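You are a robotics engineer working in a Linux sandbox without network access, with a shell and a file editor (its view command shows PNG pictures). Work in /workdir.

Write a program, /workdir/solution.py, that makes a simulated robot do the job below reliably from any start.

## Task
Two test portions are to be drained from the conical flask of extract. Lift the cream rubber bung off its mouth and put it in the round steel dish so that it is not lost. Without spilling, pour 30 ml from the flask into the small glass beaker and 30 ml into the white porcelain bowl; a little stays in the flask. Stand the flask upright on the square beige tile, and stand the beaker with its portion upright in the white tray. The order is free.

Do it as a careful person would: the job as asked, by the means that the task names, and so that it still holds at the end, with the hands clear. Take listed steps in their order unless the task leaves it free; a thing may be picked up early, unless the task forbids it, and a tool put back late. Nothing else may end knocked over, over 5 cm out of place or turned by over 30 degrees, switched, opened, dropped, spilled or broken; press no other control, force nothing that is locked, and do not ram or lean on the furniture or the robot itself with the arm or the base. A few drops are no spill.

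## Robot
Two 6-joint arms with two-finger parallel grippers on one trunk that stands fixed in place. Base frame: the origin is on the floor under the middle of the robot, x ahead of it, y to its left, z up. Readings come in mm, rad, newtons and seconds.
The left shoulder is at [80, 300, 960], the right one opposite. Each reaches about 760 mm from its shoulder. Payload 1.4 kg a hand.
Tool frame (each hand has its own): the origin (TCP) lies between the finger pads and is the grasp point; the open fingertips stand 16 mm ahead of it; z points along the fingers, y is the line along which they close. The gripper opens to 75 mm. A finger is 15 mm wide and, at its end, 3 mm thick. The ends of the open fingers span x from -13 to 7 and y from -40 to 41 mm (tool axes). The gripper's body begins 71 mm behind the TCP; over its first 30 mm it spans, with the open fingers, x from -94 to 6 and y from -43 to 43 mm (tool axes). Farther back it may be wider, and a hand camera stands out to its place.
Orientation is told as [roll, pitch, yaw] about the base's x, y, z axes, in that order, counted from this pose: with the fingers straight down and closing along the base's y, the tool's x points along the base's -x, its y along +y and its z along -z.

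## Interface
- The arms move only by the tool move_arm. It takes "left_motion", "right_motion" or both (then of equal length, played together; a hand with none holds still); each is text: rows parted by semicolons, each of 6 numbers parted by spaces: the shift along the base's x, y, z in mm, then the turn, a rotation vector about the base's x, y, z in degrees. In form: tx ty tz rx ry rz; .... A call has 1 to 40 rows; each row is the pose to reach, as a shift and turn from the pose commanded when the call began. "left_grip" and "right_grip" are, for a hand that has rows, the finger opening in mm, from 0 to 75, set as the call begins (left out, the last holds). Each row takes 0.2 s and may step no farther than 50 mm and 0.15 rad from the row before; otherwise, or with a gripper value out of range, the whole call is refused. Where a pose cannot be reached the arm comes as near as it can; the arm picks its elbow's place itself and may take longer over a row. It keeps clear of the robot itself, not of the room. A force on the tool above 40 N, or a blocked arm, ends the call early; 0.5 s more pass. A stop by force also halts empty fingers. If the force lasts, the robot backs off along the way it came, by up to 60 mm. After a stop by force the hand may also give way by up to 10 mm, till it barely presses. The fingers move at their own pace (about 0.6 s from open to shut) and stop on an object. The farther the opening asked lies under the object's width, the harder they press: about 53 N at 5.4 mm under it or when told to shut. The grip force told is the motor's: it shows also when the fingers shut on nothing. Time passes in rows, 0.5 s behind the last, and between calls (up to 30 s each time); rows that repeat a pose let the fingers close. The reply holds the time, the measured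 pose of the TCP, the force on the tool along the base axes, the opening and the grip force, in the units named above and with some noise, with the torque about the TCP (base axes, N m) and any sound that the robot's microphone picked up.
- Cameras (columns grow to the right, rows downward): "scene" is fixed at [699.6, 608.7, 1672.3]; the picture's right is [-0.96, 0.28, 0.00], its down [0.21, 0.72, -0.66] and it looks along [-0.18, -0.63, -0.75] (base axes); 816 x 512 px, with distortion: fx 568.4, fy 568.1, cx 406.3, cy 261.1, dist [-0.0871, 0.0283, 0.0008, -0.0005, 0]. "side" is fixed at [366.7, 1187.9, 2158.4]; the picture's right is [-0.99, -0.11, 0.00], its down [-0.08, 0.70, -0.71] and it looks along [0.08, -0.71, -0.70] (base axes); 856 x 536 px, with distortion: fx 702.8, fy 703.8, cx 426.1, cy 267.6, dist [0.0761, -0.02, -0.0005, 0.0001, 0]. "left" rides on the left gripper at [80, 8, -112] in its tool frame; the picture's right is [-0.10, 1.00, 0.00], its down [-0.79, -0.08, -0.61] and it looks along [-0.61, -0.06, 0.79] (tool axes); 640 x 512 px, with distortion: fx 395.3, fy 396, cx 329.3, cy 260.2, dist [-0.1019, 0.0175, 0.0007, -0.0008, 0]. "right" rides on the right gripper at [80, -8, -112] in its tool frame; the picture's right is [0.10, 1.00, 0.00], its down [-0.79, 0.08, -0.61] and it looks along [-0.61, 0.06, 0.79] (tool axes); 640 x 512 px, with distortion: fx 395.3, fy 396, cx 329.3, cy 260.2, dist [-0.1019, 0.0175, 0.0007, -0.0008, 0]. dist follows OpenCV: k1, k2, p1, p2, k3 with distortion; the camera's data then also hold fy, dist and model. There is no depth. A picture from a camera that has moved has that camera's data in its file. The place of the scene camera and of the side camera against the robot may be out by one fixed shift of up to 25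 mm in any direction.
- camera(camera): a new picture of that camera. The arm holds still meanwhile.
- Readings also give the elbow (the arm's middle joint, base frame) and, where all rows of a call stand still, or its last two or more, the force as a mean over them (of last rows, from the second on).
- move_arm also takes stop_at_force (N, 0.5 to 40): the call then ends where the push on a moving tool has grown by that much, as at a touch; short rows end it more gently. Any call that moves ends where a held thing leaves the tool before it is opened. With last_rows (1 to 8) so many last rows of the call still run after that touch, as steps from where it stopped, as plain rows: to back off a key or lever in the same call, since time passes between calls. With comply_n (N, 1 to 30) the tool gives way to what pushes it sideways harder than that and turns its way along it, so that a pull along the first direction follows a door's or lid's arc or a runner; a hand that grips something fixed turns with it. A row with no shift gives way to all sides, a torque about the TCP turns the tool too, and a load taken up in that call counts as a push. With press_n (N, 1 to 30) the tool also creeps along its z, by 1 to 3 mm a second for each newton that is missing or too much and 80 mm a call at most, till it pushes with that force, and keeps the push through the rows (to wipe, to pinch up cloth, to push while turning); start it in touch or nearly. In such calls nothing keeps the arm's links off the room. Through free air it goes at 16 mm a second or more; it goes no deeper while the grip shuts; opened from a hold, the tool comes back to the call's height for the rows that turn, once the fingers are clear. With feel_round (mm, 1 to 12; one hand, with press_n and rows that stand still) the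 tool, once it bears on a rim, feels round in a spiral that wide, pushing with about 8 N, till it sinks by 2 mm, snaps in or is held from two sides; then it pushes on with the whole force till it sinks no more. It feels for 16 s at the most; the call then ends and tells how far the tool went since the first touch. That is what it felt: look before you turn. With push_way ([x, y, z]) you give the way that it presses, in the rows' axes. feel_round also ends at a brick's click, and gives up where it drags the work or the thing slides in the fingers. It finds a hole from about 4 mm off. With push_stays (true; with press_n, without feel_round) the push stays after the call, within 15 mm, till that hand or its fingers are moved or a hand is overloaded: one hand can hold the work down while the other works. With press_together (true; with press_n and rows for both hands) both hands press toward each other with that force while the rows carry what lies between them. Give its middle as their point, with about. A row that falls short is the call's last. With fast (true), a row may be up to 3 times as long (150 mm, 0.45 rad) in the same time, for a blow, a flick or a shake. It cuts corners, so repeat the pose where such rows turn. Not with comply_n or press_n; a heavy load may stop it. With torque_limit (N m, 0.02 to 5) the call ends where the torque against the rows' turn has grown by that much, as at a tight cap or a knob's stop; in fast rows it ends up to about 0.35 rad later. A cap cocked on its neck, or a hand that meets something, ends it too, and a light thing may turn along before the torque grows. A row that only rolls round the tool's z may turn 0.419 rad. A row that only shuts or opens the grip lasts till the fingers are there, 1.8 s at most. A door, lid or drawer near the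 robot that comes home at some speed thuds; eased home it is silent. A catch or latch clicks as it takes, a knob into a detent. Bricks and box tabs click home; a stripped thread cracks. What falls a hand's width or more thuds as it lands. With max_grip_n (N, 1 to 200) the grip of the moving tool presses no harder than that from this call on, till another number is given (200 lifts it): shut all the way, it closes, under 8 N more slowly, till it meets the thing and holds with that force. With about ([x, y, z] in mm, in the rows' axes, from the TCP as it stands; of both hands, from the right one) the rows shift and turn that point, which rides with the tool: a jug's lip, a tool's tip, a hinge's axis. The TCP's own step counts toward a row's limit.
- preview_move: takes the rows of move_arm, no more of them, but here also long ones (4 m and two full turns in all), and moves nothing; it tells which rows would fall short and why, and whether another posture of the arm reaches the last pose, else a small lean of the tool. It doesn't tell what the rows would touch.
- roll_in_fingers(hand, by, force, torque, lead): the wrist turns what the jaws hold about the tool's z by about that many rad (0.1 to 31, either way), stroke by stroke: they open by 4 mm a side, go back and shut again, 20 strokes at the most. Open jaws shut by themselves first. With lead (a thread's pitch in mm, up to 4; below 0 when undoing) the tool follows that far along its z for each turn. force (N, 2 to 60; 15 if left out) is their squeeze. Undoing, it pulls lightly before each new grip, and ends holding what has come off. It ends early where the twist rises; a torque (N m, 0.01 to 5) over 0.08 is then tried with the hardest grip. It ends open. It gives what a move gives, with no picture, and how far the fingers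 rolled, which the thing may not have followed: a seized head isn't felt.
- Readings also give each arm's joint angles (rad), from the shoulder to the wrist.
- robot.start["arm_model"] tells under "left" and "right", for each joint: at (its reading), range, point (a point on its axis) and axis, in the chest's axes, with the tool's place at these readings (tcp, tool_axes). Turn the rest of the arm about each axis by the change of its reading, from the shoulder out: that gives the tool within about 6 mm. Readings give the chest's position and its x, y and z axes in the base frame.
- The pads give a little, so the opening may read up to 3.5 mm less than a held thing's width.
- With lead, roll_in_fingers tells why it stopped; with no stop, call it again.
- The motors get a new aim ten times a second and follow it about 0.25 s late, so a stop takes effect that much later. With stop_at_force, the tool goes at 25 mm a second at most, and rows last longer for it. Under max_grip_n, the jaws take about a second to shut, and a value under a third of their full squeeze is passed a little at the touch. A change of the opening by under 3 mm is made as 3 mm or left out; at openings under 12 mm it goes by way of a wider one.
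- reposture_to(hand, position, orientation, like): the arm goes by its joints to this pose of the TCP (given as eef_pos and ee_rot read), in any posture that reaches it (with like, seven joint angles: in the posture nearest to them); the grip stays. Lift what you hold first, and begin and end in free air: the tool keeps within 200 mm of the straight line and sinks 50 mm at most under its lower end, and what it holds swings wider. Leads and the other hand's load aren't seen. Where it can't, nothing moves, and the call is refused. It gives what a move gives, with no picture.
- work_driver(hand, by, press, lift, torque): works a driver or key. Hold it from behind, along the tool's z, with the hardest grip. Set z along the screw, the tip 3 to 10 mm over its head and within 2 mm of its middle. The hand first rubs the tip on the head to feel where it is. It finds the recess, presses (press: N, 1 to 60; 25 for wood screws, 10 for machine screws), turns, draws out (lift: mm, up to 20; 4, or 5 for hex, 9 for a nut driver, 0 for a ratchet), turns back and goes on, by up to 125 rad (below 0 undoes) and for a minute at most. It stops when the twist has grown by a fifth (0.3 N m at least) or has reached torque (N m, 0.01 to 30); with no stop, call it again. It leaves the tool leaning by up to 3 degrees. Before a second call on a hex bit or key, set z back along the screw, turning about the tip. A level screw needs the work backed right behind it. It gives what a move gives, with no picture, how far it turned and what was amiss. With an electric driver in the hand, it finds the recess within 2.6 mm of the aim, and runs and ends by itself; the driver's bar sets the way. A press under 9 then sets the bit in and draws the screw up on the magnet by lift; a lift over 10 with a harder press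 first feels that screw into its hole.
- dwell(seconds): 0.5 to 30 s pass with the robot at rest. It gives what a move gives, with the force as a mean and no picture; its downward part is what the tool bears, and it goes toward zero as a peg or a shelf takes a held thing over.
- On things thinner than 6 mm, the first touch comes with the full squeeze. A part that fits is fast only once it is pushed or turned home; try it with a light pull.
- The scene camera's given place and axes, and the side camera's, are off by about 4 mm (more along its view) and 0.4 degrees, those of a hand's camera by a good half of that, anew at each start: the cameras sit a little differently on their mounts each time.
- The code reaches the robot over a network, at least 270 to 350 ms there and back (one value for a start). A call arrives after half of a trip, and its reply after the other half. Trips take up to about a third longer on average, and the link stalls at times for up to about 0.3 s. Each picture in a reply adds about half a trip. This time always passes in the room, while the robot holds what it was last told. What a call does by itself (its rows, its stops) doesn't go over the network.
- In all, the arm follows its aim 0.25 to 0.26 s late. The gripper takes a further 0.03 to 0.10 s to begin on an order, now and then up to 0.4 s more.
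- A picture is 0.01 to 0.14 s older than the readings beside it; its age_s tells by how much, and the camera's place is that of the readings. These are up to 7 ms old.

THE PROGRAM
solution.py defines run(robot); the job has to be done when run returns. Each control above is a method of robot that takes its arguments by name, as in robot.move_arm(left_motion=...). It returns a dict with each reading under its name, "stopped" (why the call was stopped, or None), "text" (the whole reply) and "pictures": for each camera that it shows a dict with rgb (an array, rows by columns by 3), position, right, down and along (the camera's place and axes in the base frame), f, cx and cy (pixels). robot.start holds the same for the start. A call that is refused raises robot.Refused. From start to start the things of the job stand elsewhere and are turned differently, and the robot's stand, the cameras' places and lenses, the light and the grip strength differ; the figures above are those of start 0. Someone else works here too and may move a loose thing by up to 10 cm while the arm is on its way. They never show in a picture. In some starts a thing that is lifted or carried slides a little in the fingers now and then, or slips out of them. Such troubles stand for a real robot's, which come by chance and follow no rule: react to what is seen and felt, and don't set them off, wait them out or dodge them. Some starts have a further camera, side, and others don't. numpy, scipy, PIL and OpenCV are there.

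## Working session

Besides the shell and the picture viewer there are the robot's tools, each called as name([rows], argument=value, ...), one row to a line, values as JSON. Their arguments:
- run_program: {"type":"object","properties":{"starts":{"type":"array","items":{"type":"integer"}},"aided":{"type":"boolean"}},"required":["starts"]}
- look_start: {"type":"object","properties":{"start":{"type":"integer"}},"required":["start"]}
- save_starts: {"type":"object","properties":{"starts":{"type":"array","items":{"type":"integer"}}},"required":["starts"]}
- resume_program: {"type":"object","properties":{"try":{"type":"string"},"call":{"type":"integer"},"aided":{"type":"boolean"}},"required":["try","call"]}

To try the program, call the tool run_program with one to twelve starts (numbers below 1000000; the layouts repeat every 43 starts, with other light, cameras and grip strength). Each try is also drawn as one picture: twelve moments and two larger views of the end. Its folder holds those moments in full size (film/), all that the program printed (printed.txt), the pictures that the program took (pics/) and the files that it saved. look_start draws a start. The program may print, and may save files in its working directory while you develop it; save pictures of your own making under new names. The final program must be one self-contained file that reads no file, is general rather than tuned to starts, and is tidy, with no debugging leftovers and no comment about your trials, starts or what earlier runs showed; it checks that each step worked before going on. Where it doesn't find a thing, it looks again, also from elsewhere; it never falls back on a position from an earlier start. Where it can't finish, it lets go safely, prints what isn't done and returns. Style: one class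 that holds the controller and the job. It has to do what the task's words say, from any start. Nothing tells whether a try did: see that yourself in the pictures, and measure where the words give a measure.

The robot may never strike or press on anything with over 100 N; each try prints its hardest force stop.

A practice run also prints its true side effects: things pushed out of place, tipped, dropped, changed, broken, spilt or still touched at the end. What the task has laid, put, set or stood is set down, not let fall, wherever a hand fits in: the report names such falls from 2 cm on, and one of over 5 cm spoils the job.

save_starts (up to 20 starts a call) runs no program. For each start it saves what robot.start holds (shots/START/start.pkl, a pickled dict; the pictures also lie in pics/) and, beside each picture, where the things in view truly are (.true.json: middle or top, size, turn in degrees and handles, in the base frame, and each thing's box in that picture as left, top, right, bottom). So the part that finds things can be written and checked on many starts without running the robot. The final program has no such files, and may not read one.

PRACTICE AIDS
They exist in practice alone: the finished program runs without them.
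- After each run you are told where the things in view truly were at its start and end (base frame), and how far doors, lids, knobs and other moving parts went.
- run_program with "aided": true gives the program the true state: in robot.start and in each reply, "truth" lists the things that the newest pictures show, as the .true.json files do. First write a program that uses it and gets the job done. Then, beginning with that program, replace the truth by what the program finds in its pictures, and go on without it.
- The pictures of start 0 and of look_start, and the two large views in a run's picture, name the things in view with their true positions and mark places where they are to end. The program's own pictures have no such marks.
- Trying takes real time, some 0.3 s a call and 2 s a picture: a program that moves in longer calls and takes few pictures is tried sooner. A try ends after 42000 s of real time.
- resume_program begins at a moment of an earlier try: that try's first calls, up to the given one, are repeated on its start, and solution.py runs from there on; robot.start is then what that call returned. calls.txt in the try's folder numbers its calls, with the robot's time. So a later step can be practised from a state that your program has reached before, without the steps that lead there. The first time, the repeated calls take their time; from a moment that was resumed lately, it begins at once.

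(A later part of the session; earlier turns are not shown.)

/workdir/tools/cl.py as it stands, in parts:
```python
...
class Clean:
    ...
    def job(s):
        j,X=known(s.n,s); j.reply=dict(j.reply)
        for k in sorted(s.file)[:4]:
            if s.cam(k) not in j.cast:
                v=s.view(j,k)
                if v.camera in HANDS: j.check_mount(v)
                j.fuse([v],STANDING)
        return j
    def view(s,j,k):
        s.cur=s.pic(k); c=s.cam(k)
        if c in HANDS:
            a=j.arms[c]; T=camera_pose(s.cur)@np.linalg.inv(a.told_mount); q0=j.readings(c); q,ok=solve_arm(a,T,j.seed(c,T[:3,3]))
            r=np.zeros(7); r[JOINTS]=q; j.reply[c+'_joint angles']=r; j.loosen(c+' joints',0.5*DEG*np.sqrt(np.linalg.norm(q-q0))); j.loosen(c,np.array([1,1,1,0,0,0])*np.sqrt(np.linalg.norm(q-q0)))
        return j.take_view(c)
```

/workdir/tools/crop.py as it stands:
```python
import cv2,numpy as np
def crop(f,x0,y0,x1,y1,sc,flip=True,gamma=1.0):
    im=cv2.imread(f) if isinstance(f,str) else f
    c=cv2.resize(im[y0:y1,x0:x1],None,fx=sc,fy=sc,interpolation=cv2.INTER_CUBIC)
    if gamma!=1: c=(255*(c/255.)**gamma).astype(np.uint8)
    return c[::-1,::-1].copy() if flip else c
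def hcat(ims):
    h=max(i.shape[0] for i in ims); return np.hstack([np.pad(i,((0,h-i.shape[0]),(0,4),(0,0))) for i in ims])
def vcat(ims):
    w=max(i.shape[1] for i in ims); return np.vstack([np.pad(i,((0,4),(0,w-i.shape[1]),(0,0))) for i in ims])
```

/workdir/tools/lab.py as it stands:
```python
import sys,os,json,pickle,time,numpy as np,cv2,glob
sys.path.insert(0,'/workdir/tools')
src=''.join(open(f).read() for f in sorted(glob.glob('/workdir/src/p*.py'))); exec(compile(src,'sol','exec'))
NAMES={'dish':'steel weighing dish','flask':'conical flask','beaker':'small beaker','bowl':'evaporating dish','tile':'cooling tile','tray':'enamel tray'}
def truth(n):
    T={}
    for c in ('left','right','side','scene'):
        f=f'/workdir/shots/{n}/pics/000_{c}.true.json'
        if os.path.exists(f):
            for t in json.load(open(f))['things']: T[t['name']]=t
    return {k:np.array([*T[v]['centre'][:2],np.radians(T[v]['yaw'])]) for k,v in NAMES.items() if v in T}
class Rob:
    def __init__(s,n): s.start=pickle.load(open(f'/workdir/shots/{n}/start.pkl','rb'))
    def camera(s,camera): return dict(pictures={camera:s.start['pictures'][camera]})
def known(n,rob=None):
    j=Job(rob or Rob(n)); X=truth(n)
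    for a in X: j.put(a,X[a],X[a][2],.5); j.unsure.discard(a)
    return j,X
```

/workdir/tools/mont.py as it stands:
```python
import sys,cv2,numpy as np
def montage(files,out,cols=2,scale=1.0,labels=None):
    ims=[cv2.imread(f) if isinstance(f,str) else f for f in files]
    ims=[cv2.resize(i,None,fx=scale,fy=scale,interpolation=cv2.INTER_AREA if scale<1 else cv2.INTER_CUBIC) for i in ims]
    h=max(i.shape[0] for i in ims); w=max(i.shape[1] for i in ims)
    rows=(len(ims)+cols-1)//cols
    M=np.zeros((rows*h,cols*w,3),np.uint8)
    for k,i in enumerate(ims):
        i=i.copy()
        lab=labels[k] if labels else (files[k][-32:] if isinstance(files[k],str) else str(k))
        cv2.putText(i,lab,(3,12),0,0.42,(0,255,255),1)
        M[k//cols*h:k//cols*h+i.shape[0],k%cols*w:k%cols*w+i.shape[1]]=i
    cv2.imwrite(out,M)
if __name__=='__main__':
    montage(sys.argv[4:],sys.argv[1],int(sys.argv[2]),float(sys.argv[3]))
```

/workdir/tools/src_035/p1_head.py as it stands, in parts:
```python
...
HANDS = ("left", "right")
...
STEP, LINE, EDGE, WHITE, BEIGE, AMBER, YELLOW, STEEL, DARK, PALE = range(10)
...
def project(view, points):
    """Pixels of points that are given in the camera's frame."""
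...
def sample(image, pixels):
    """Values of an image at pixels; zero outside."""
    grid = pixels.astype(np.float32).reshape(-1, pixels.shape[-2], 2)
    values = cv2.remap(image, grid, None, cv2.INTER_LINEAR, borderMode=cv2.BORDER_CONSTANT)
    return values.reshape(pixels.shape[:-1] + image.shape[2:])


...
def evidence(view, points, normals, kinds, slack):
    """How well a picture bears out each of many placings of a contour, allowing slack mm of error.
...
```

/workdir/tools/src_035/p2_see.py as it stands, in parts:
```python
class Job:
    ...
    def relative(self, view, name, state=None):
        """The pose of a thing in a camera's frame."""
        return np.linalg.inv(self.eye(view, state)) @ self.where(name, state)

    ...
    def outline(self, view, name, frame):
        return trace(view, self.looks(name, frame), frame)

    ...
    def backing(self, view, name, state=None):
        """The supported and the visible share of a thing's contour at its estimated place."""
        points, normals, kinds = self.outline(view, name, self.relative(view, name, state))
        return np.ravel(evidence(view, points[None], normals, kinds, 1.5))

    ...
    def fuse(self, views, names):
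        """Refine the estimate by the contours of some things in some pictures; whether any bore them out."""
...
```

run_program(starts=[9412,68971,4645,37299,59867,52301,71134,69133,63843,14815], aided=false)

```text
start 9412: the program ran to its end; ended at 480 s after 288 calls; force stops 0; side effects: none; picture: runs/035_start9412/film.png
truly, at the start (base frame, mm): rubber bung middle [730.0, 96.0, 939.0], turned 13.0 degrees; steel weighing dish middle [538.0, -98.0, 805.0], turned 99.0 degrees; conical flask middle [731.0, 96.0, 857.0], turned 13.0 degrees; small beaker middle [589.0, 126.0, 824.0], turned -36.0 degrees; evaporating dish middle [570.0, 19.0, 805.0], turned -23.0 degrees; cooling tile middle [687.0, -148.0, 794.0], turned 1.0 degrees; enamel tray middle [650.0, 270.0, 799.0], turned 0.0 degrees; moisture analyser power switch middle [676.0, 440.0, 833.0], turned to -0.0 degrees (shut 0.0, open 24.0); moisture analyser stop key middle [697.0, 445.0, 865.0], slid to -0.0 (shut 0.0, open 3.0); moisture analyser start key middle [720.0, 445.0, 865.0], slid to -0.0 (shut 0.0, open 3.0); weighing left drawer middle [625.0, 377.0, 576.0], slid to 0.0 (shut 0.0, open 360.0)
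truly, at the end (base frame, mm): rubber bung middle [537.0, -106.0, 805.0], turned -8.0 degrees; steel weighing dish middle [539.0, -102.0, 805.0], turned 98.0 degrees; conical flask middle [693.0, -143.0, 869.0], turned 9.0 degrees; small beaker middle [664.0, 271.0, 828.0], turned -20.0 degrees; evaporating dish middle [570.0, 19.0, 805.0], turned -23.0 degrees; cooling tile middle [687.0, -148.0, 794.0], turned 1.0 degrees; enamel tray middle [650.0, 270.0, 799.0], turned 0.0 degrees; moisture analyser power switch middle [676.0, 440.0, 833.0], turned to -0.0 degrees (shut 0.0, open 24.0); moisture analyser stop key middle [697.0, 445.0, 865.0], slid to -0.0 (shut 0.0, open 3.0)
truly, parts that move: moisture analyser power switch turns from 0 (shut) to 24 (open) degrees: -0 at the start, -0 to -0 on the way, -0 at the end; moisture analyser stop key slides from 0 (shut) to 3 (open) mm: -0 at the start, -0 to -0 on the way, -0 at the end; moisture analyser start key slides from 0 (shut) to 3 (open) mm: -0 at the start, -0 to -0 on the way, -0 at the end; weighing left drawer slides from 0 (shut) to 360 (open) mm: 0 at the start, 0 to 0 on the way, 0 at the end; weighing right drawer slides from 0 (shut) to 360 (open) mm: 0 at the start, 0 to 0 on the way, 0 at the end; moisture analyser lid turns from 0 (shut) to 85 (open) degrees: -0 at the start, -0 to -0 on the way, -0 at the end
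done, with 31 ml in the beaker and 32 ml in the bowl

start 68971: the program ran to its end; ended at 441 s after 284 calls; force stops 0; side effects: none; picture: runs/035_start68971/film.png
truly, at the start (base frame, mm): rubber bung middle [739.0, 56.0, 939.0], turned -17.0 degrees; steel weighing dish middle [521.0, -91.0, 805.0], turned 12.0 degrees; conical flask middle [740.0, 56.0, 857.0], turned -17.0 degrees; small beaker middle [608.0, 129.0, 824.0], turned 164.0 degrees; evaporating dish middle [484.0, 78.0, 805.0], turned 49.0 degrees; cooling tile middle [693.0, -127.0, 794.0], turned 143.0 degrees; enamel tray middle [650.0, 320.0, 799.0], turned 0.0 degrees; moisture analyser power switch middle [676.0, 490.0, 833.0], turned to -0.0 degrees (shut 0.0, open 24.0); moisture analyser stop key middle [697.0, 495.0, 865.0], slid to -0.0 (shut 0.0, open 3.0); moisture analyser start key middle [720.0, 495.0, 865.0], slid to -0.0 (shut 0.0, open 3.0); weighing left drawer middle [625.0, 427.0, 576.0], slid to 0.0 (shut 0.0, open 360.0)
truly, at the end (base frame, mm): rubber bung middle [510.0, -86.0, 805.0], turned -48.0 degrees; steel weighing dish middle [521.0, -91.0, 805.0], turned 12.0 degrees; conical flask middle [695.0, -129.0, 869.0], turned -32.0 degrees; small beaker middle [651.0, 322.0, 828.0], turned -177.0 degrees; evaporating dish middle [484.0, 78.0, 805.0], turned 49.0 degrees; cooling tile middle [693.0, -127.0, 794.0], turned 143.0 degrees; enamel tray middle [650.0, 320.0, 799.0], turned 0.0 degrees; moisture analyser power switch middle [676.0, 490.0, 833.0], turned to -0.0 degrees (shut 0.0, open 24.0)
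truly, parts that move: moisture analyser power switch turns from 0 (shut) to 24 (open) degrees: -0 at the start, -0 to -0 on the way, -0 at the end; moisture analyser stop key slides from 0 (shut) to 3 (open) mm: -0 at the start, -0 to -0 on the way, -0 at the end; moisture analyser start key slides from 0 (shut) to 3 (open) mm: -0 at the start, -0 to -0 on the way, -0 at the end; weighing left drawer slides from 0 (shut) to 360 (open) mm: 0 at the start, 0 to 0 on the way, 0 at the end; weighing right drawer slides from 0 (shut) to 360 (open) mm: 0 at the start, 0 to 0 on the way, 0 at the end; moisture analyser lid turns from 0 (shut) to 85 (open) degrees: -0 at the start, -0 to -0 on the way, -0 at the end
the flask slid in the fingers; taking it anew
done, with 29 ml in the beaker and 30 ml in the bowl

start 4645: the program ran to its end; ended at 402 s after 248 calls; force stops 0; side effects: none; picture: runs/035_start4645/film.png
truly, at the start (base frame, mm): rubber bung middle [696.0, -9.0, 939.0], turned -161.0 degrees; steel weighing dish middle [490.0, -151.0, 805.0], turned -63.0 degrees; conical flask middle [695.0, -9.0, 857.0], turned -161.0 degrees; small beaker middle [518.0, 63.0, 824.0], turned -81.0 degrees; evaporating dish middle [510.0, -30.0, 805.0], turned 0.0 degrees; cooling tile middle [691.0, -166.0, 794.0], turned -173.0 degrees; enamel tray middle [688.0, 215.0, 799.0], turned 178.0 degrees; moisture analyser power switch middle [676.0, 390.0, 833.0], turned to -0.0 degrees (shut 0.0, open 24.0); moisture analyser stop key middle [697.0, 395.0, 865.0], slid to -0.0 (shut 0.0, open 3.0); moisture analyser start key middle [720.0, 395.0, 865.0], slid to -0.0 (shut 0.0, open 3.0); weighing left drawer middle [625.0, 327.0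, 576.0], slid to 0.0 (shut 0.0, open 360.0); weighing right drawer middle [625.0, -68.0, 576.0], slid to 0.0 (shut 0.0, open 360.0); field soil clod middle [581.0, 700.0, 801.0], turned 10.0 degrees; moisture tin middle [580.0, 700.0, 802.0], turned -90.0 degrees
truly, at the end (base frame, mm): rubber bung middle [485.0, -155.0, 805.0], turned -162.0 degrees; steel weighing dish middle [490.0, -151.0, 805.0], turned -63.0 degrees; conical flask middle [692.0, -169.0, 869.0], turned -174.0 degrees; small beaker middle [685.0, 230.0, 828.0], turned -104.0 degrees; evaporating dish middle [510.0, -30.0, 805.0], turned 0.0 degrees; cooling tile middle [691.0, -166.0, 794.0], turned -173.0 degrees; enamel tray middle [688.0, 215.0, 799.0], turned 178.0 degrees; moisture analyser power switch middle [676.0, 390.0, 833.0], turned to -0.0 degrees (shut 0.0, open 24.0); moisture analyser stop key middle [697.0, 395.0, 865.0], slid to -0.0 (shut 0.0, open 3.0); moisture analyser start key middle [720.0, 395.0, 865.0], slid to -0.0 (shut 0.0, open 3.0)
truly, parts that move: moisture analyser power switch turns from 0 (shut) to 24 (open) degrees: -0 at the start, -0 to -0 on the way, -0 at the end; moisture analyser stop key slides from 0 (shut) to 3 (open) mm: -0 at the start, -0 to -0 on the way, -0 at the end; moisture analyser start key slides from 0 (shut) to 3 (open) mm: -0 at the start, -0 to -0 on the way, -0 at the end; weighing left drawer slides from 0 (shut) to 360 (open) mm: 0 at the start, 0 to 0 on the way, 0 at the end; weighing right drawer slides from 0 (shut) to 360 (open) mm: 0 at the start, 0 to 0 on the way, 0 at the end; moisture analyser lid turns from 0 (shut) to 85 (open) degrees: -0 at the start, -0 to -0 on the way, -0 at the end
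done, with 29 ml in the beaker and 31 ml in the bowl

start 37299: the program ran to its end; ended at 374 s after 234 calls; force stops 0; side effects: none; picture: runs/035_start37299/film.png
truly, at the start (base frame, mm): rubber bung middle [676.0, 32.0, 939.0], turned -30.0 degrees; steel weighing dish middle [503.0, -188.0, 805.0], turned -99.0 degrees; conical flask middle [677.0, 31.0, 857.0], turned -30.0 degrees; small beaker middle [555.0, 165.0, 824.0], turned -180.0 degrees; evaporating dish middle [531.0, 29.0, 805.0], turned -20.0 degrees; cooling tile middle [711.0, -129.0, 794.0], turned -79.0 degrees; enamel tray middle [728.0, 240.0, 799.0], turned -87.0 degrees; moisture analyser power switch middle [676.0, 440.0, 833.0], turned to -0.0 degrees (shut 0.0, open 24.0); moisture analyser stop key middle [697.0, 445.0, 865.0], slid to -0.0 (shut 0.0, open 3.0); moisture analyser start key middle [720.0, 445.0, 865.0], slid to -0.0 (shut 0.0, open 3.0); weighing left drawer middle [625.0, 377.0, 576.0], slid to 0.0 (shut 0.0, open 360.0)
truly, at the end (base frame, mm): rubber bung middle [495.0, -190.0, 805.0], turned -44.0 degrees; steel weighing dish middle [503.0, -188.0, 805.0], turned -99.0 degrees; conical flask middle [714.0, -132.0, 869.0], turned -41.0 degrees; small beaker middle [722.0, 240.0, 828.0], turned -169.0 degrees; evaporating dish middle [531.0, 29.0, 805.0], turned -20.0 degrees; cooling tile middle [711.0, -129.0, 794.0], turned -79.0 degrees; enamel tray middle [728.0, 240.0, 799.0], turned -87.0 degrees; moisture analyser power switch middle [676.0, 440.0, 833.0], turned to -0.0 degrees (shut 0.0, open 24.0); moisture analyser stop key middle [697.0, 445.0, 865.0], slid to -0.0 (shut 0.0, open 3.0); moisture analyser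 start key middle [720.0, 445.0, 865.0], slid to -0.0 (shut 0.0, open 3.0)
truly, parts that move: moisture analyser power switch turns from 0 (shut) to 24 (open) degrees: -0 at the start, -0 to -0 on the way, -0 at the end; moisture analyser stop key slides from 0 (shut) to 3 (open) mm: -0 at the start, -0 to -0 on the way, -0 at the end; moisture analyser start key slides from 0 (shut) to 3 (open) mm: -0 at the start, -0 to -0 on the way, -0 at the end; weighing left drawer slides from 0 (shut) to 360 (open) mm: 0 at the start, 0 to 0 on the way, 0 at the end; weighing right drawer slides from 0 (shut) to 360 (open) mm: 0 at the start, 0 to 0 on the way, 0 at the end; moisture analyser lid turns from 0 (shut) to 85 (open) degrees: -0 at the start, -0 to -0 on the way, -0 at the end
done, with 30 ml in the beaker and 30 ml in the bowl

start 59867: the program ran to its end; ended at 516 s after 310 calls; force stops 0; side effects: none; picture: runs/035_start59867/film.png
truly, at the start (base frame, mm): rubber bung middle [724.0, 56.0, 939.0], turned 6.0 degrees; steel weighing dish middle [515.0, -192.0, 805.0], turned -162.0 degrees; conical flask middle [725.0, 56.0, 857.0], turned 6.0 degrees; small beaker middle [493.0, 67.0, 824.0], turned -75.0 degrees; evaporating dish middle [495.0, -70.0, 805.0], turned -168.0 degrees; cooling tile middle [690.0, -167.0, 794.0], turned -175.0 degrees; enamel tray middle [650.0, 220.0, 799.0], turned 0.0 degrees; moisture analyser power switch middle [676.0, 390.0, 833.0], turned to -0.0 degrees (shut 0.0, open 24.0); moisture analyser stop key middle [697.0, 395.0, 865.0], slid to -0.0 (shut 0.0, open 3.0); moisture analyser start key middle [720.0, 395.0, 865.0], slid to -0.0 (shut 0.0, open 3.0); weighing left drawer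 middle [625.0, 327.0, 576.0], slid to 0.0 (shut 0.0, open 360.0); field soil clod middle [581.0, 700.0, 801.0], turned 10.0 degrees; moisture tin middle [580.0, 700.0, 802.0], turned -90.0 degrees; weighing right drawer middle [625.0, -68.0, 576.0], slid to 0.0 (shut 0.0, open 360.0)
truly, at the end (base frame, mm): rubber bung middle [505.0, -195.0, 805.0], turned -13.0 degrees; steel weighing dish middle [514.0, -193.0, 805.0], turned -162.0 degrees; conical flask middle [692.0, -166.0, 869.0], turned -11.0 degrees; small beaker middle [667.0, 220.0, 828.0], turned -53.0 degrees; evaporating dish middle [495.0, -70.0, 805.0], turned -168.0 degrees; cooling tile middle [690.0, -167.0, 794.0], turned -175.0 degrees; enamel tray middle [650.0, 220.0, 799.0], turned 0.0 degrees; moisture analyser power switch middle [676.0, 390.0, 833.0], turned to -0.0 degrees (shut 0.0, open 24.0); moisture analyser stop key middle [697.0, 395.0, 865.0], slid to -0.0 (shut 0.0, open 3.0); moisture analyser start key middle [720.0, 395.0, 865.0], slid to -0.0 (shut 0.0, open 3.0)
truly, parts that move: moisture analyser power switch turns from 0 (shut) to 24 (open) degrees: -0 at the start, -0 to -0 on the way, -0 at the end; moisture analyser stop key slides from 0 (shut) to 3 (open) mm: -0 at the start, -0 to -0 on the way, -0 at the end; moisture analyser start key slides from 0 (shut) to 3 (open) mm: -0 at the start, -0 to -0 on the way, -0 at the end; weighing left drawer slides from 0 (shut) to 360 (open) mm: 0 at the start, 0 to 0 on the way, 0 at the end; weighing right drawer slides from 0 (shut) to 360 (open) mm: 0 at the start, 0 to 0 on the way, 0 at the end; moisture analyser lid turns from 0 (shut) to 85 (open) degrees: -0 at the start, -0 to -0 on the way, -0 at the end
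done, with 29 ml in the beaker and 33 ml in the bowl

start 52301: the program ran to its end; ended at 532 s after 310 calls; force stops 0; side effects: none; picture: runs/035_start52301/film.png
truly, at the start (base frame, mm): rubber bung middle [773.0, 12.0, 939.0], turned 105.0 degrees; steel weighing dish middle [532.0, -193.0, 805.0], turned -42.0 degrees; conical flask middle [773.0, 13.0, 857.0], turned 105.0 degrees; small beaker middle [558.0, 114.0, 824.0], turned 1.0 degrees; evaporating dish middle [639.0, 31.0, 805.0], turned 89.0 degrees; cooling tile middle [717.0, -139.0, 794.0], turned 171.0 degrees; enamel tray middle [700.0, 270.0, 799.0], turned 0.0 degrees; moisture analyser power switch middle [726.0, 440.0, 833.0], turned to -0.0 degrees (shut 0.0, open 24.0); moisture analyser stop key middle [747.0, 445.0, 865.0], slid to -0.0 (shut 0.0, open 3.0); moisture analyser start key middle [770.0, 445.0, 865.0], slid to -0.0 (shut 0.0, open 3.0); weighing left drawer middle [675.0, 377.0, 576.0], slid to 0.0 (shut 0.0, open 360.0)
truly, at the end (base frame, mm): rubber bung middle [521.0, -198.0, 805.0], turned 102.0 degrees; steel weighing dish middle [532.0, -193.0, 805.0], turned -42.0 degrees; conical flask middle [719.0, -138.0, 869.0], turned 71.0 degrees; small beaker middle [721.0, 267.0, 828.0], turned 10.0 degrees; evaporating dish middle [639.0, 31.0, 805.0], turned 89.0 degrees; cooling tile middle [717.0, -139.0, 794.0], turned 171.0 degrees; enamel tray middle [700.0, 270.0, 799.0], turned 0.0 degrees
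truly, parts that move: moisture analyser power switch turns from 0 (shut) to 24 (open) degrees: -0 at the start, -0 to -0 on the way, -0 at the end; moisture analyser stop key slides from 0 (shut) to 3 (open) mm: -0 at the start, -0 to -0 on the way, -0 at the end; moisture analyser start key slides from 0 (shut) to 3 (open) mm: -0 at the start, -0 to -0 on the way, -0 at the end; weighing left drawer slides from 0 (shut) to 360 (open) mm: 0 at the start, 0 to 0 on the way, 0 at the end; weighing right drawer slides from 0 (shut) to 360 (open) mm: 0 at the start, 0 to 0 on the way, 0 at the end; moisture analyser lid turns from 0 (shut) to 85 (open) degrees: -0 at the start, -0 to -0 on the way, -0 at the end
done, with 31 ml in the beaker and 32 ml in the bowl

start 71134: the program ran to its end; ended at 514 s after 306 calls; force stops 0; side effects: none; picture: runs/035_start71134/film.png
truly, at the start (base frame, mm): rubber bung middle [753.0, 42.0, 939.0], turned -83.0 degrees; steel weighing dish middle [486.0, -157.0, 805.0], turned 15.0 degrees; conical flask middle [753.0, 41.0, 857.0], turned -83.0 degrees; small beaker middle [612.0, 87.0, 824.0], turned 3.0 degrees; evaporating dish middle [580.0, -1.0, 805.0], turned -5.0 degrees; cooling tile middle [686.0, -214.0, 794.0], turned 148.0 degrees; enamel tray middle [565.0, 278.0, 799.0], turned -91.0 degrees; moisture analyser power switch middle [676.0, 390.0, 833.0], turned to -0.0 degrees (shut 0.0, open 24.0); moisture analyser stop key middle [697.0, 395.0, 865.0], slid to -0.0 (shut 0.0, open 3.0); moisture analyser start key middle [720.0, 395.0, 865.0], slid to -0.0 (shut 0.0, open 3.0); weighing left drawer middle [625.0, 327.0, 576.0], slid to 0.0 (shut 0.0, open 360.0); weighing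 right drawer middle [625.0, -68.0, 576.0], slid to 0.0 (shut 0.0, open 360.0)
truly, at the end (base frame, mm): rubber bung middle [479.0, -152.0, 805.0], turned -110.0 degrees; steel weighing dish middle [486.0, -156.0, 805.0], turned 15.0 degrees; conical flask middle [686.0, -214.0, 869.0], turned -111.0 degrees; small beaker middle [570.0, 279.0, 828.0], turned 6.0 degrees; evaporating dish middle [580.0, -1.0, 805.0], turned -5.0 degrees; cooling tile middle [686.0, -214.0, 794.0], turned 148.0 degrees; enamel tray middle [565.0, 278.0, 799.0], turned -91.0 degrees; moisture analyser power switch middle [676.0, 390.0, 833.0], turned to -0.0 degrees (shut 0.0, open 24.0); moisture analyser stop key middle [697.0, 395.0, 865.0], slid to -0.0 (shut 0.0, open 3.0); moisture analyser start key middle [720.0, 395.0, 865.0], slid to -0.0 (shut 0.0, open 3.0)
truly, parts that move: moisture analyser power switch turns from 0 (shut) to 24 (open) degrees: -0 at the start, -0 to -0 on the way, -0 at the end; moisture analyser stop key slides from 0 (shut) to 3 (open) mm: -0 at the start, -0 to -0 on the way, -0 at the end; moisture analyser start key slides from 0 (shut) to 3 (open) mm: -0 at the start, -0 to -0 on the way, -0 at the end; weighing left drawer slides from 0 (shut) to 360 (open) mm: 0 at the start, 0 to 0 on the way, 0 at the end; weighing right drawer slides from 0 (shut) to 360 (open) mm: 0 at the start, 0 to 0 on the way, 0 at the end; moisture analyser lid turns from 0 (shut) to 85 (open) degrees: -0 at the start, -0 to -0 on the way, -0 at the end
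the flask slid in the fingers; taking it anew
done, with 30 ml in the beaker and 31 ml in the bowl

start 69133: the program ran to its end; ended at 544 s after 342 calls; force stops 0; side effects: none; picture: runs/035_start69133/film.png
truly, at the start (base frame, mm): rubber bung middle [712.0, 59.0, 939.0], turned 3.0 degrees; steel weighing dish middle [476.0, -298.0, 805.0], turned 86.0 degrees; conical flask middle [713.0, 59.0, 857.0], turned 3.0 degrees; small beaker middle [581.0, 81.0, 824.0], turned -14.0 degrees; evaporating dish middle [519.0, -76.0, 805.0], turned 171.0 degrees; cooling tile middle [684.0, -203.0, 794.0], turned 158.0 degrees; enamel tray middle [650.0, 220.0, 799.0], turned 0.0 degrees; moisture analyser power switch middle [676.0, 390.0, 833.0], turned to -0.0 degrees (shut 0.0, open 24.0); moisture analyser stop key middle [697.0, 395.0, 865.0], slid to -0.0 (shut 0.0, open 3.0); moisture analyser start key middle [720.0, 395.0, 865.0], slid to -0.0 (shut 0.0, open 3.0); weighing left drawer middle [625.0, 327.0, 576.0], slid to 0.0 (shut 0.0, open 360.0); field soil clod middle [581.0, 700.0, 801.0], turned 10.0 degrees; moisture tin middle [580.0, 700.0, 802.0], turned -90.0 degrees
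truly, at the end (base frame, mm): rubber bung middle [466.0, -300.0, 805.0], turned 29.0 degrees; steel weighing dish middle [476.0, -298.0, 805.0], turned 86.0 degrees; conical flask middle [690.0, -202.0, 869.0], turned 38.0 degrees; small beaker middle [654.0, 218.0, 828.0], turned 1.0 degrees; evaporating dish middle [520.0, -76.0, 805.0], turned 170.0 degrees; cooling tile middle [684.0, -203.0, 794.0], turned 158.0 degrees; enamel tray middle [650.0, 220.0, 799.0], turned 0.0 degrees; moisture analyser power switch middle [676.0, 390.0, 833.0], turned to -0.0 degrees (shut 0.0, open 24.0); moisture analyser stop key middle [697.0, 395.0, 865.0], slid to -0.0 (shut 0.0, open 3.0); moisture analyser start key middle [720.0, 395.0, 865.0], slid to -0.0 (shut 0.0, open 3.0)
truly, parts that move: moisture analyser power switch turns from 0 (shut) to 24 (open) degrees: -0 at the start, -0 to -0 on the way, -0 at the end; moisture analyser stop key slides from 0 (shut) to 3 (open) mm: -0 at the start, -0 to -0 on the way, -0 at the end; moisture analyser start key slides from 0 (shut) to 3 (open) mm: -0 at the start, -0 to -0 on the way, -0 at the end; weighing left drawer slides from 0 (shut) to 360 (open) mm: 0 at the start, 0 to 0 on the way, 0 at the end; weighing right drawer slides from 0 (shut) to 360 (open) mm: 0 at the start, 0 to 0 on the way, 0 at the end; moisture analyser lid turns from 0 (shut) to 85 (open) degrees: -0 at the start, -0 to -0 on the way, -0 at the end
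done, with 31 ml in the beaker and 34 ml in the bowl

start 63843: the program ran to its end; ended at 932 s after 610 calls; force stops 0; side effects: none; picture: runs/035_start63843/film.png
truly, at the start (base frame, mm): rubber bung middle [733.0, 137.0, 939.0], turned -111.0 degrees; steel weighing dish middle [515.0, -14.0, 805.0], turned -75.0 degrees; conical flask middle [733.0, 136.0, 857.0], turned -111.0 degrees; small beaker middle [482.0, 289.0, 824.0], turned -32.0 degrees; evaporating dish middle [480.0, 179.0, 805.0], turned 103.0 degrees; cooling tile middle [707.0, -41.0, 794.0], turned -40.0 degrees; enamel tray middle [738.0, 390.0, 799.0], turned 2.0 degrees; moisture analyser power switch middle [676.0, 590.0, 833.0], turned to -0.0 degrees (shut 0.0, open 24.0); moisture analyser stop key middle [697.0, 595.0, 865.0], slid to -0.0 (shut 0.0, open 3.0); weighing right drawer middle [625.0, 132.0, 576.0], slid to 0.0 (shut 0.0, open 360.0); moisture analyser start key middle [720.0, 595.0, 865.0], slid to -0.0 (shut 0.0, open 3.0); weighing left drawer middle [625.0, 527.0, 576.0], slid to 0.0 (shut 0.0, open 360.0)
truly, at the end (base frame, mm): rubber bung middle [507.0, -9.0, 805.0], turned -132.0 degrees; steel weighing dish middle [515.0, -14.0, 805.0], turned -75.0 degrees; conical flask middle [667.0, 140.0, 857.0], turned -100.0 degrees; small beaker middle [735.0, 396.0, 828.0], turned -23.0 degrees; evaporating dish middle [480.0, 179.0, 805.0], turned 103.0 degrees; cooling tile middle [707.0, -41.0, 794.0], turned -40.0 degrees; enamel tray middle [738.0, 390.0, 799.0], turned 2.0 degrees
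truly, parts that move: moisture analyser power switch turns from 0 (shut) to 24 (open) degrees: -0 at the start, -0 to -0 on the way, -0 at the end; moisture analyser stop key slides from 0 (shut) to 3 (open) mm: -0 at the start, -0 to -0 on the way, -0 at the end; weighing right drawer slides from 0 (shut) to 360 (open) mm: 0 at the start, 0 to 0 on the way, 0 at the end; moisture analyser start key slides from 0 (shut) to 3 (open) mm: -0 at the start, -0 to -0 on the way, -0 at the end; weighing left drawer slides from 0 (shut) to 360 (open) mm: 0 at the start, 0 to 0 on the way, 0 at the end; moisture analyser lid turns from 0 (shut) to 85 (open) degrees: -0 at the start, -0 to -0 on the way, -0 at the end
the flask slid in the fingers; taking it anew
not done: the flask is not in its place on the tile

start 14815: the program ran to its end; ended at 487 s after 294 calls; force stops 0; side effects: none; picture: runs/035_start14815/film.png
truly, at the start (base frame, mm): rubber bung middle [757.0, 58.0, 939.0], turned -28.0 degrees; steel weighing dish middle [554.0, -173.0, 805.0], turned -48.0 degrees; conical flask middle [758.0, 57.0, 857.0], turned -28.0 degrees; small beaker middle [625.0, 115.0, 824.0], turned 161.0 degrees; evaporating dish middle [554.0, 11.0, 805.0], turned 22.0 degrees; cooling tile middle [706.0, -123.0, 794.0], turned 177.0 degrees; enamel tray middle [651.0, 275.0, 799.0], turned 174.0 degrees; moisture analyser power switch middle [726.0, 440.0, 833.0], turned to -0.0 degrees (shut 0.0, open 24.0); moisture analyser stop key middle [747.0, 445.0, 865.0], slid to -0.0 (shut 0.0, open 3.0); moisture analyser start key middle [770.0, 445.0, 865.0], slid to -0.0 (shut 0.0, open 3.0); weighing left drawer middle [675.0, 377.0,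 576.0], slid to 0.0 (shut 0.0, open 360.0)
truly, at the end (base frame, mm): rubber bung middle [544.0, -169.0, 805.0], turned -49.0 degrees; steel weighing dish middle [555.0, -171.0, 805.0], turned -48.0 degrees; conical flask middle [708.0, -125.0, 869.0], turned -91.0 degrees; small beaker middle [649.0, 272.0, 828.0], turned 177.0 degrees; evaporating dish middle [554.0, 11.0, 805.0], turned 22.0 degrees; cooling tile middle [706.0, -123.0, 794.0], turned 177.0 degrees; enamel tray middle [651.0, 275.0, 799.0], turned 174.0 degrees
truly, parts that move: moisture analyser power switch turns from 0 (shut) to 24 (open) degrees: -0 at the start, -0 to -0 on the way, -0 at the end; moisture analyser stop key slides from 0 (shut) to 3 (open) mm: -0 at the start, -0 to -0 on the way, -0 at the end; moisture analyser start key slides from 0 (shut) to 3 (open) mm: -0 at the start, -0 to -0 on the way, -0 at the end; weighing left drawer slides from 0 (shut) to 360 (open) mm: 0 at the start, 0 to 0 on the way, 0 at the end; weighing right drawer slides from 0 (shut) to 360 (open) mm: 0 at the start, 0 to 0 on the way, 0 at the end; moisture analyser lid turns from 0 (shut) to 85 (open) degrees: -0 at the start, -0 to -0 on the way, -0 at the end
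done, with 29 ml in the beaker and 31 ml in the bowl
```

```bash
cd /workdir; cmp solution.py tools/solution_035.py && echo same; cd tools; cat h22.py; awk '{printf "%s",substr($4,1,1); if($1%20==0) printf "[%s %ds]",$1,$2}' ../runs/035_start63843/calls.txt
```

```text
same
import glob,os,json,re,sys
for run in sys.argv[1:]:
  for d in sorted(glob.glob(f'/workdir/runs/{run}_*')):
    calls=[l.split() for l in open(d+'/calls.txt') if l.split() and l.split()[0].isdigit()]
    F=sorted(glob.glob(d+'/pics/*.png'),key=lambda f:int(os.path.basename(f).split('_')[0])); F=[f for f in F if not os.path.basename(f).startswith('000_')]
    C=[int(c[0]) for c in calls if c[3]=='camera']; file=dict(zip(C,F))
    s=''.join({'scene':'S','side':'','left':'l','right':'r'}[file[int(c[0])].split('_')[-1][:-4]] if c[3]=='camera' else {'move_arm':'.','dwell':'d'}[c[3]] for c in calls)
    s=s.replace('Slr','B').replace('Sl','L').replace('Sr','R').replace('dlll','g')
    s=re.sub(r'\.{3,}',lambda m:str(len(m.group())),s)
    print(d.split('start')[-1].rjust(5),calls[-1][1].rjust(6),s)
mmccccmcccmcccmcccmc[20 31s]ccmmmmcccmccccmcccmm[40 62s]mmmmmcccmccccmcccmcc[60 98s]cmcccmcccmmmmmccccmc[80 129s]ccmcccmcccmcccmmmmmm[100 157s]cccmccccmcccmmmmmccc[120 184s]mmcccmcccmcccmcccmmm[140 217s]mmmcccmccccmccccmccc[160 248s]cmccccmmdcccmdcccmdc[180 278s]ccmdcccmdcccmmdcccmm[200 314s]ccccmccccmccccmccccm[220 342s]mdcccmdcccmdcccmdccc[240 368s]mmdcccmmccccmcccmmcc[260 410s]ccmccccmcccmmccccmcc[280 440s]ccmcccmmccccmccccmcc[300 470s]cmmccccccccmcccmmmmm[320 503s]cccmcccmcccmcccmcccm[340 526s]mmmmmcccccccmcccmmmm[360 555s]mcccmcccmcccmcccmccc[380 579s]mmmmmcccmccccmcccmmc[400 613s]cccmccccmcccmmccccmc[420 643s]cccmcccmmccccmccccmc[440 672s]ccmmccccccccmcccmmmm[460 700s]mmcccmcccmcccmcccmcc[480 727s]cmmmmmcccmccccmcccmm[500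 761s]ccccmccccmcccmmccccm[520 793s]ccccmcccmmccccmccccm[540 823s]cccmmccccccccmcccmmm[560 850s]mmmcccmmcccmcccmcccm[580 882s]cccmmmcccmccccmcccmm[600 911s]mmmmmcccmm
```

View /workdir/runs/035_start63843/film.png

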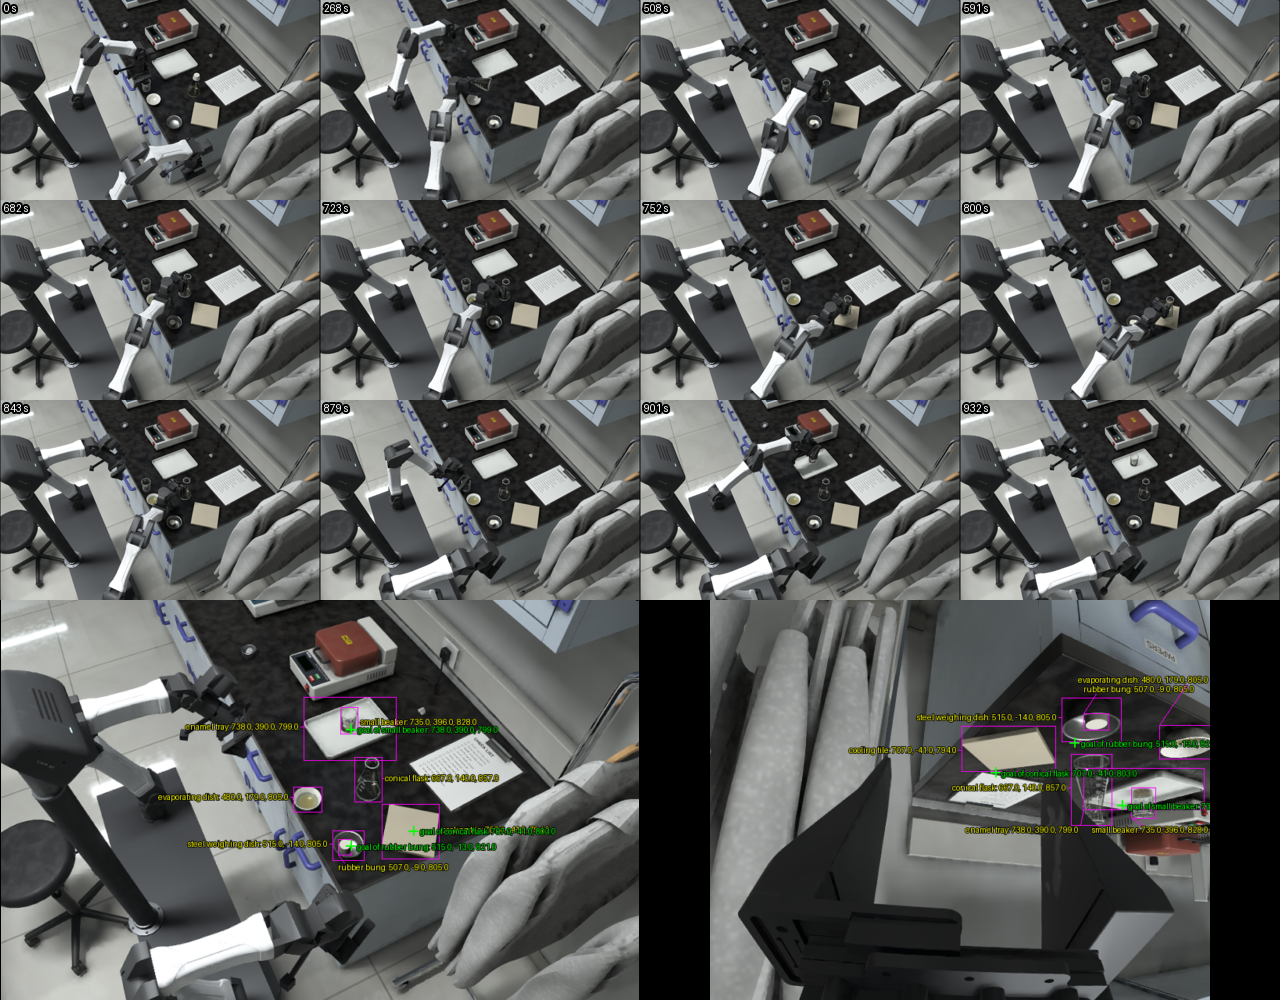

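save_starts(starts=[9412,68971,4645,37299,59867,52301,71134,69133,63843,14815])

```text
shots/9412: start.pkl, pics/000_scene.true.json, pics/000_right.true.json, pics/000_left.true.json, pics/000_side.true.json
shots/68971: start.pkl, pics/000_scene.true.json, pics/000_right.true.json, pics/000_left.true.json, pics/000_side.true.json
shots/4645: start.pkl, pics/000_scene.true.json, pics/000_right.true.json, pics/000_left.true.json, pics/000_side.true.json
shots/37299: start.pkl, pics/000_scene.true.json, pics/000_right.true.json, pics/000_left.true.json, pics/000_side.true.json
shots/59867: start.pkl, pics/000_scene.true.json, pics/000_right.true.json, pics/000_left.true.json, pics/000_side.true.json
shots/52301: start.pkl, pics/000_scene.true.json, pics/000_right.true.json, pics/000_left.true.json, pics/000_side.true.json
shots/71134: start.pkl, pics/000_scene.true.json, pics/000_right.true.json, pics/000_left.true.json, pics/000_side.true.json
shots/69133: start.pkl, pics/000_scene.true.json, pics/000_right.true.json, pics/000_left.true.json, pics/000_side.true.json
shots/63843: start.pkl, pics/000_scene.true.json, pics/000_right.true.json, pics/000_left.true.json, pics/000_side.true.json
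shots/14815: start.pkl, pics/000_scene.true.json, pics/000_right.true.json, pics/000_left.true.json, pics/000_side.true.json
```

```bash
cd /workdir/tools; export OMP_NUM_THREADS=1 OPENBLAS_NUM_THREADS=1; python h22.py 035; cat > h36.py <<'E'
from cl import *
c=Clean('035',63843); j=c.job(); j.capped=False; j.unsure.add('flask'); ims=[];labs=[]
print(j.cast)
for k in [k for k in c.file if 236<k<275 and not (c.calls[k-2][3]=='dwell')]:
    v=c.view(j,k); j.fuse([v],['tray','tile','bowl','dish'])
    pts,nr,kd=j.outline(v,'tile',j.relative(v,'tile'))
    e=[np.ravel(evidence(v,pts[kd==x][None],nr[kd==x],kd[kd==x],1.5)).round(2) for x in (STEP,BEIGE)]
    px=project(v,pts); m=(kd==BEIGE)&(sample(v.clear,px)>.5)
    print(k,v.camera,j.backing(v,'tile').round(2),e,'yellow %.3f bright %.2f'%(np.median(sample(v.yellowness,px)[m]),np.median(sample(v.brightness,px)[m])) if m.any() else '')
    if 249<=k<=256 and v.camera!='left':
        im=v.rgb[...,::-1].copy()
        for p,cl in zip(px,sample(v.clear,px)): cv2.circle(im,(int(p[0]),int(p[1])),1,(0,255,0) if cl>.5 else (0,0,255),-1)
        if v.camera in HANDS: im=cv2.resize(im[::-1,::-1],(420,336))
        else: im=cv2.resize(cv2.getRectSubPix(im,(140,112),tuple(map(float,px.mean(0)))),(420,336),interpolation=cv2.INTER_CUBIC)
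        ims.append(im); labs.append('%d %s'%(k,v.camera))
montage(ims,'/workdir/view/a.png',3,1,labs)
E
python h36.py
```

```text
14815  486.7 ..BBB.L.L.L.L4L.B.L5L..R.R.R.R4R.B.R7R.R.R.R.R6R.B.B.B.B..g.g.g.g.g..g..B.B.B.B..g.g.g.g.g.g..g..B.R5R..L.L.L.L6L.B.L5L.
37299  373.9 ..B.R.R.R.R5R.B.R8R.R.R.R.R6R.B.B.B.B..g.g.g.g.g..g..B.B.B.B..g.g.g.g..g..B.R6R..L.L.L.L4L.B.L3L.
 4645  401.6 ..B..B.R.R.R.R3R.B.R6R.R.R.R.R6R.B.B.B.B..g.g.g.g.g.g..g..B.B.B.B..g.g.g.g.g..g..B.R7R..L.L.L.L3L.B.L5L.
52301  531.5 ..B..B..BB.L.L.L.L6L.B.L5L..R.R.R.R3R.B.R8R.R.R.R.R6R.B.B.B.B..g.g.g.g.g.g..g..B.B.B.B..g.g.g.g.g.g..g..B.R5R..L.L.L.L6L.B.L6L.
59867  515.5 ..BB.L.L.L.L4L.B.L5L..R.R.R.R5B.R.R.R.R5R.B.R6R.R.R.R.R6R.B.B.B.B..g.g.g.g.g..g..B.B.B.B..g.g.g.g.g..g..B.R5R..L.L.L.L5L.B.L6L.
63843  931.6 ..B.L.L.L.L4L.B.L7L.B.L.L.L.L5B.L.L.L.L6L.B.L5L..R.R.R.R6R.B.B.B.B..g.g.g.g.g..g..B.B.B.B..g.g.g.g..g..B.R..B.B.R..B.B.R..B.B.R..BB.R5R.R.R.R.R6RB.R5R.R.R.R.R5R.B.R..B.B.R..B.B.R..B.B.R..BB.R6R.R.R.R.R5R.B.R..B.B.R..B.B.R..B.B.R..BB.R6R..L.L.L.L3L.B.L7L..
68971  441.3 ..B.L.L.L.L5L.B.L7L..R.R.R.R3RB.R7R.R.R.R.R6R.B.B.B.B..g.g.g.g..g..B.B.B.B..g.g.g.g.g.g..g..B.R5R..L.L.L.L6L.B.L7L.
69133  544.2 ..BB.L.L.L.L6L.B.L5L..R.R.R.R5B.R.R.R.R5B.R.R.R.R3R.B.R8R.R.R.R.R4R.B.B.B.B..g.g.g.g.g..g..B.B.B.B..g.g.g.g.g.g.g..g..B.R5R..L.L.L.L3L.B.L5L.
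71134  513.5 ..B.L.L.L.L6L.B.L8L..R.R.R.R6R.B.B.B.B..g.g.g.g.g.g.g..g..B.B.B4B.R7R.R.R.R.R4R.B.B.B.B..g.g.g.g..g..B.R5R..L.L.L.L3L.B.L5L.
 9412  479.9 ..B.L.L.L.L4L.B.L6L.B.L.L.L.L6L.B.L6L..R.R.R.R6R.B.B.B.B..g.g.g.g.g..g..B.B.B.B..g.g.g.g.g..g..B.R5R..L.L.L.L6L.B.L5L.
{'scene': np.float32(0.03516841), 'side': np.float32(0.01623249), 'left': np.float32(0.03164339), 'right': np.float32(0.004076481)}
239 left [0.66 0.67] [array([0.65, 0.65]), array([0.7, 0.7])] yellow 0.121 bright -0.02
240 left [0.66 0.67] [array([0.65, 0.65]), array([0.7, 0.7])] yellow 0.122 bright -0.02
245 left [0.67 0.67] [array([0.65, 0.65]), array([0.7, 0.7])] yellow 0.120 bright -0.03
246 left [0.67 0.67] [array([0.65, 0.65]), array([0.7, 0.7])] yellow 0.120 bright -0.03
249 scene [0.22 1.  ] [array([0.53, 1.  ]), array([0.06, 1.  ])] yellow 0.086 bright -0.85
250 side [-0.18  1.  ] [array([0.26, 1.  ]), array([-0.42,  1.  ])] yellow 0.000 bright -0.67
251 left [0.81 0.93] [array([0.83, 0.93]), array([0.81, 0.95])] yellow 0.116 bright -0.19
252 right [0. 0.] [array([0., 0.]), array([0., 0.])] 
254 scene [0.12 0.32] [array([0.32, 0.35]), array([-0.  ,  0.25])] yellow 0.114 bright -0.78
255 side [-0.09  0.74] [array([0.2 , 0.78]), array([-0.23,  0.64])] yellow 0.001 bright -0.64
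256 right [0. 0.] [array([0., 0.]), array([0., 0.])] 
259 scene [0.3  0.31] [array([0.33, 0.34]), array([0.25, 0.25])] yellow 0.108 bright -0.17
260 side [0.   0.71] [array([0.23, 0.74]), array([-0.12,  0.63])] yellow 0.001 bright -0.63
261 left [0.85 0.93] [array([0.84, 0.93]), array([0.87, 0.95])] yellow 0.116 bright -0.21
262 right [0. 0.] [array([0., 0.]), array([0., 0.])] 
264 scene [0.25 1.  ] [array([0.54, 1.  ]), array([0.09, 1.  ])] yellow 0.108 bright -0.83
265 side [-0.19  1.  ] [array([0.25, 1.  ]), array([-0.43,  1.  ])] yellow 0.001 bright -0.69
266 left [0.54 0.59] [array([0.61, 0.68]), array([0.41, 0.41])] yellow 0.119 bright -0.19
267 right [0. 0.] [array([0., 0.]), array([0., 0.])] 
269 scene [0.16 0.38] [array([0.4 , 0.43]), array([0.01, 0.3 ])] yellow 0.115 bright -0.79
270 side [-0.15  0.68] [array([0.18, 0.7 ]), array([-0.32,  0.65])] yellow -0.003 bright -0.61
271 right [0. 0.] [array([0., 0.]), array([0., 0.])] 
274 scene [0.33 0.34] [array([0.37, 0.38]), array([0.26, 0.26])] yellow 0.106 bright -0.17
```

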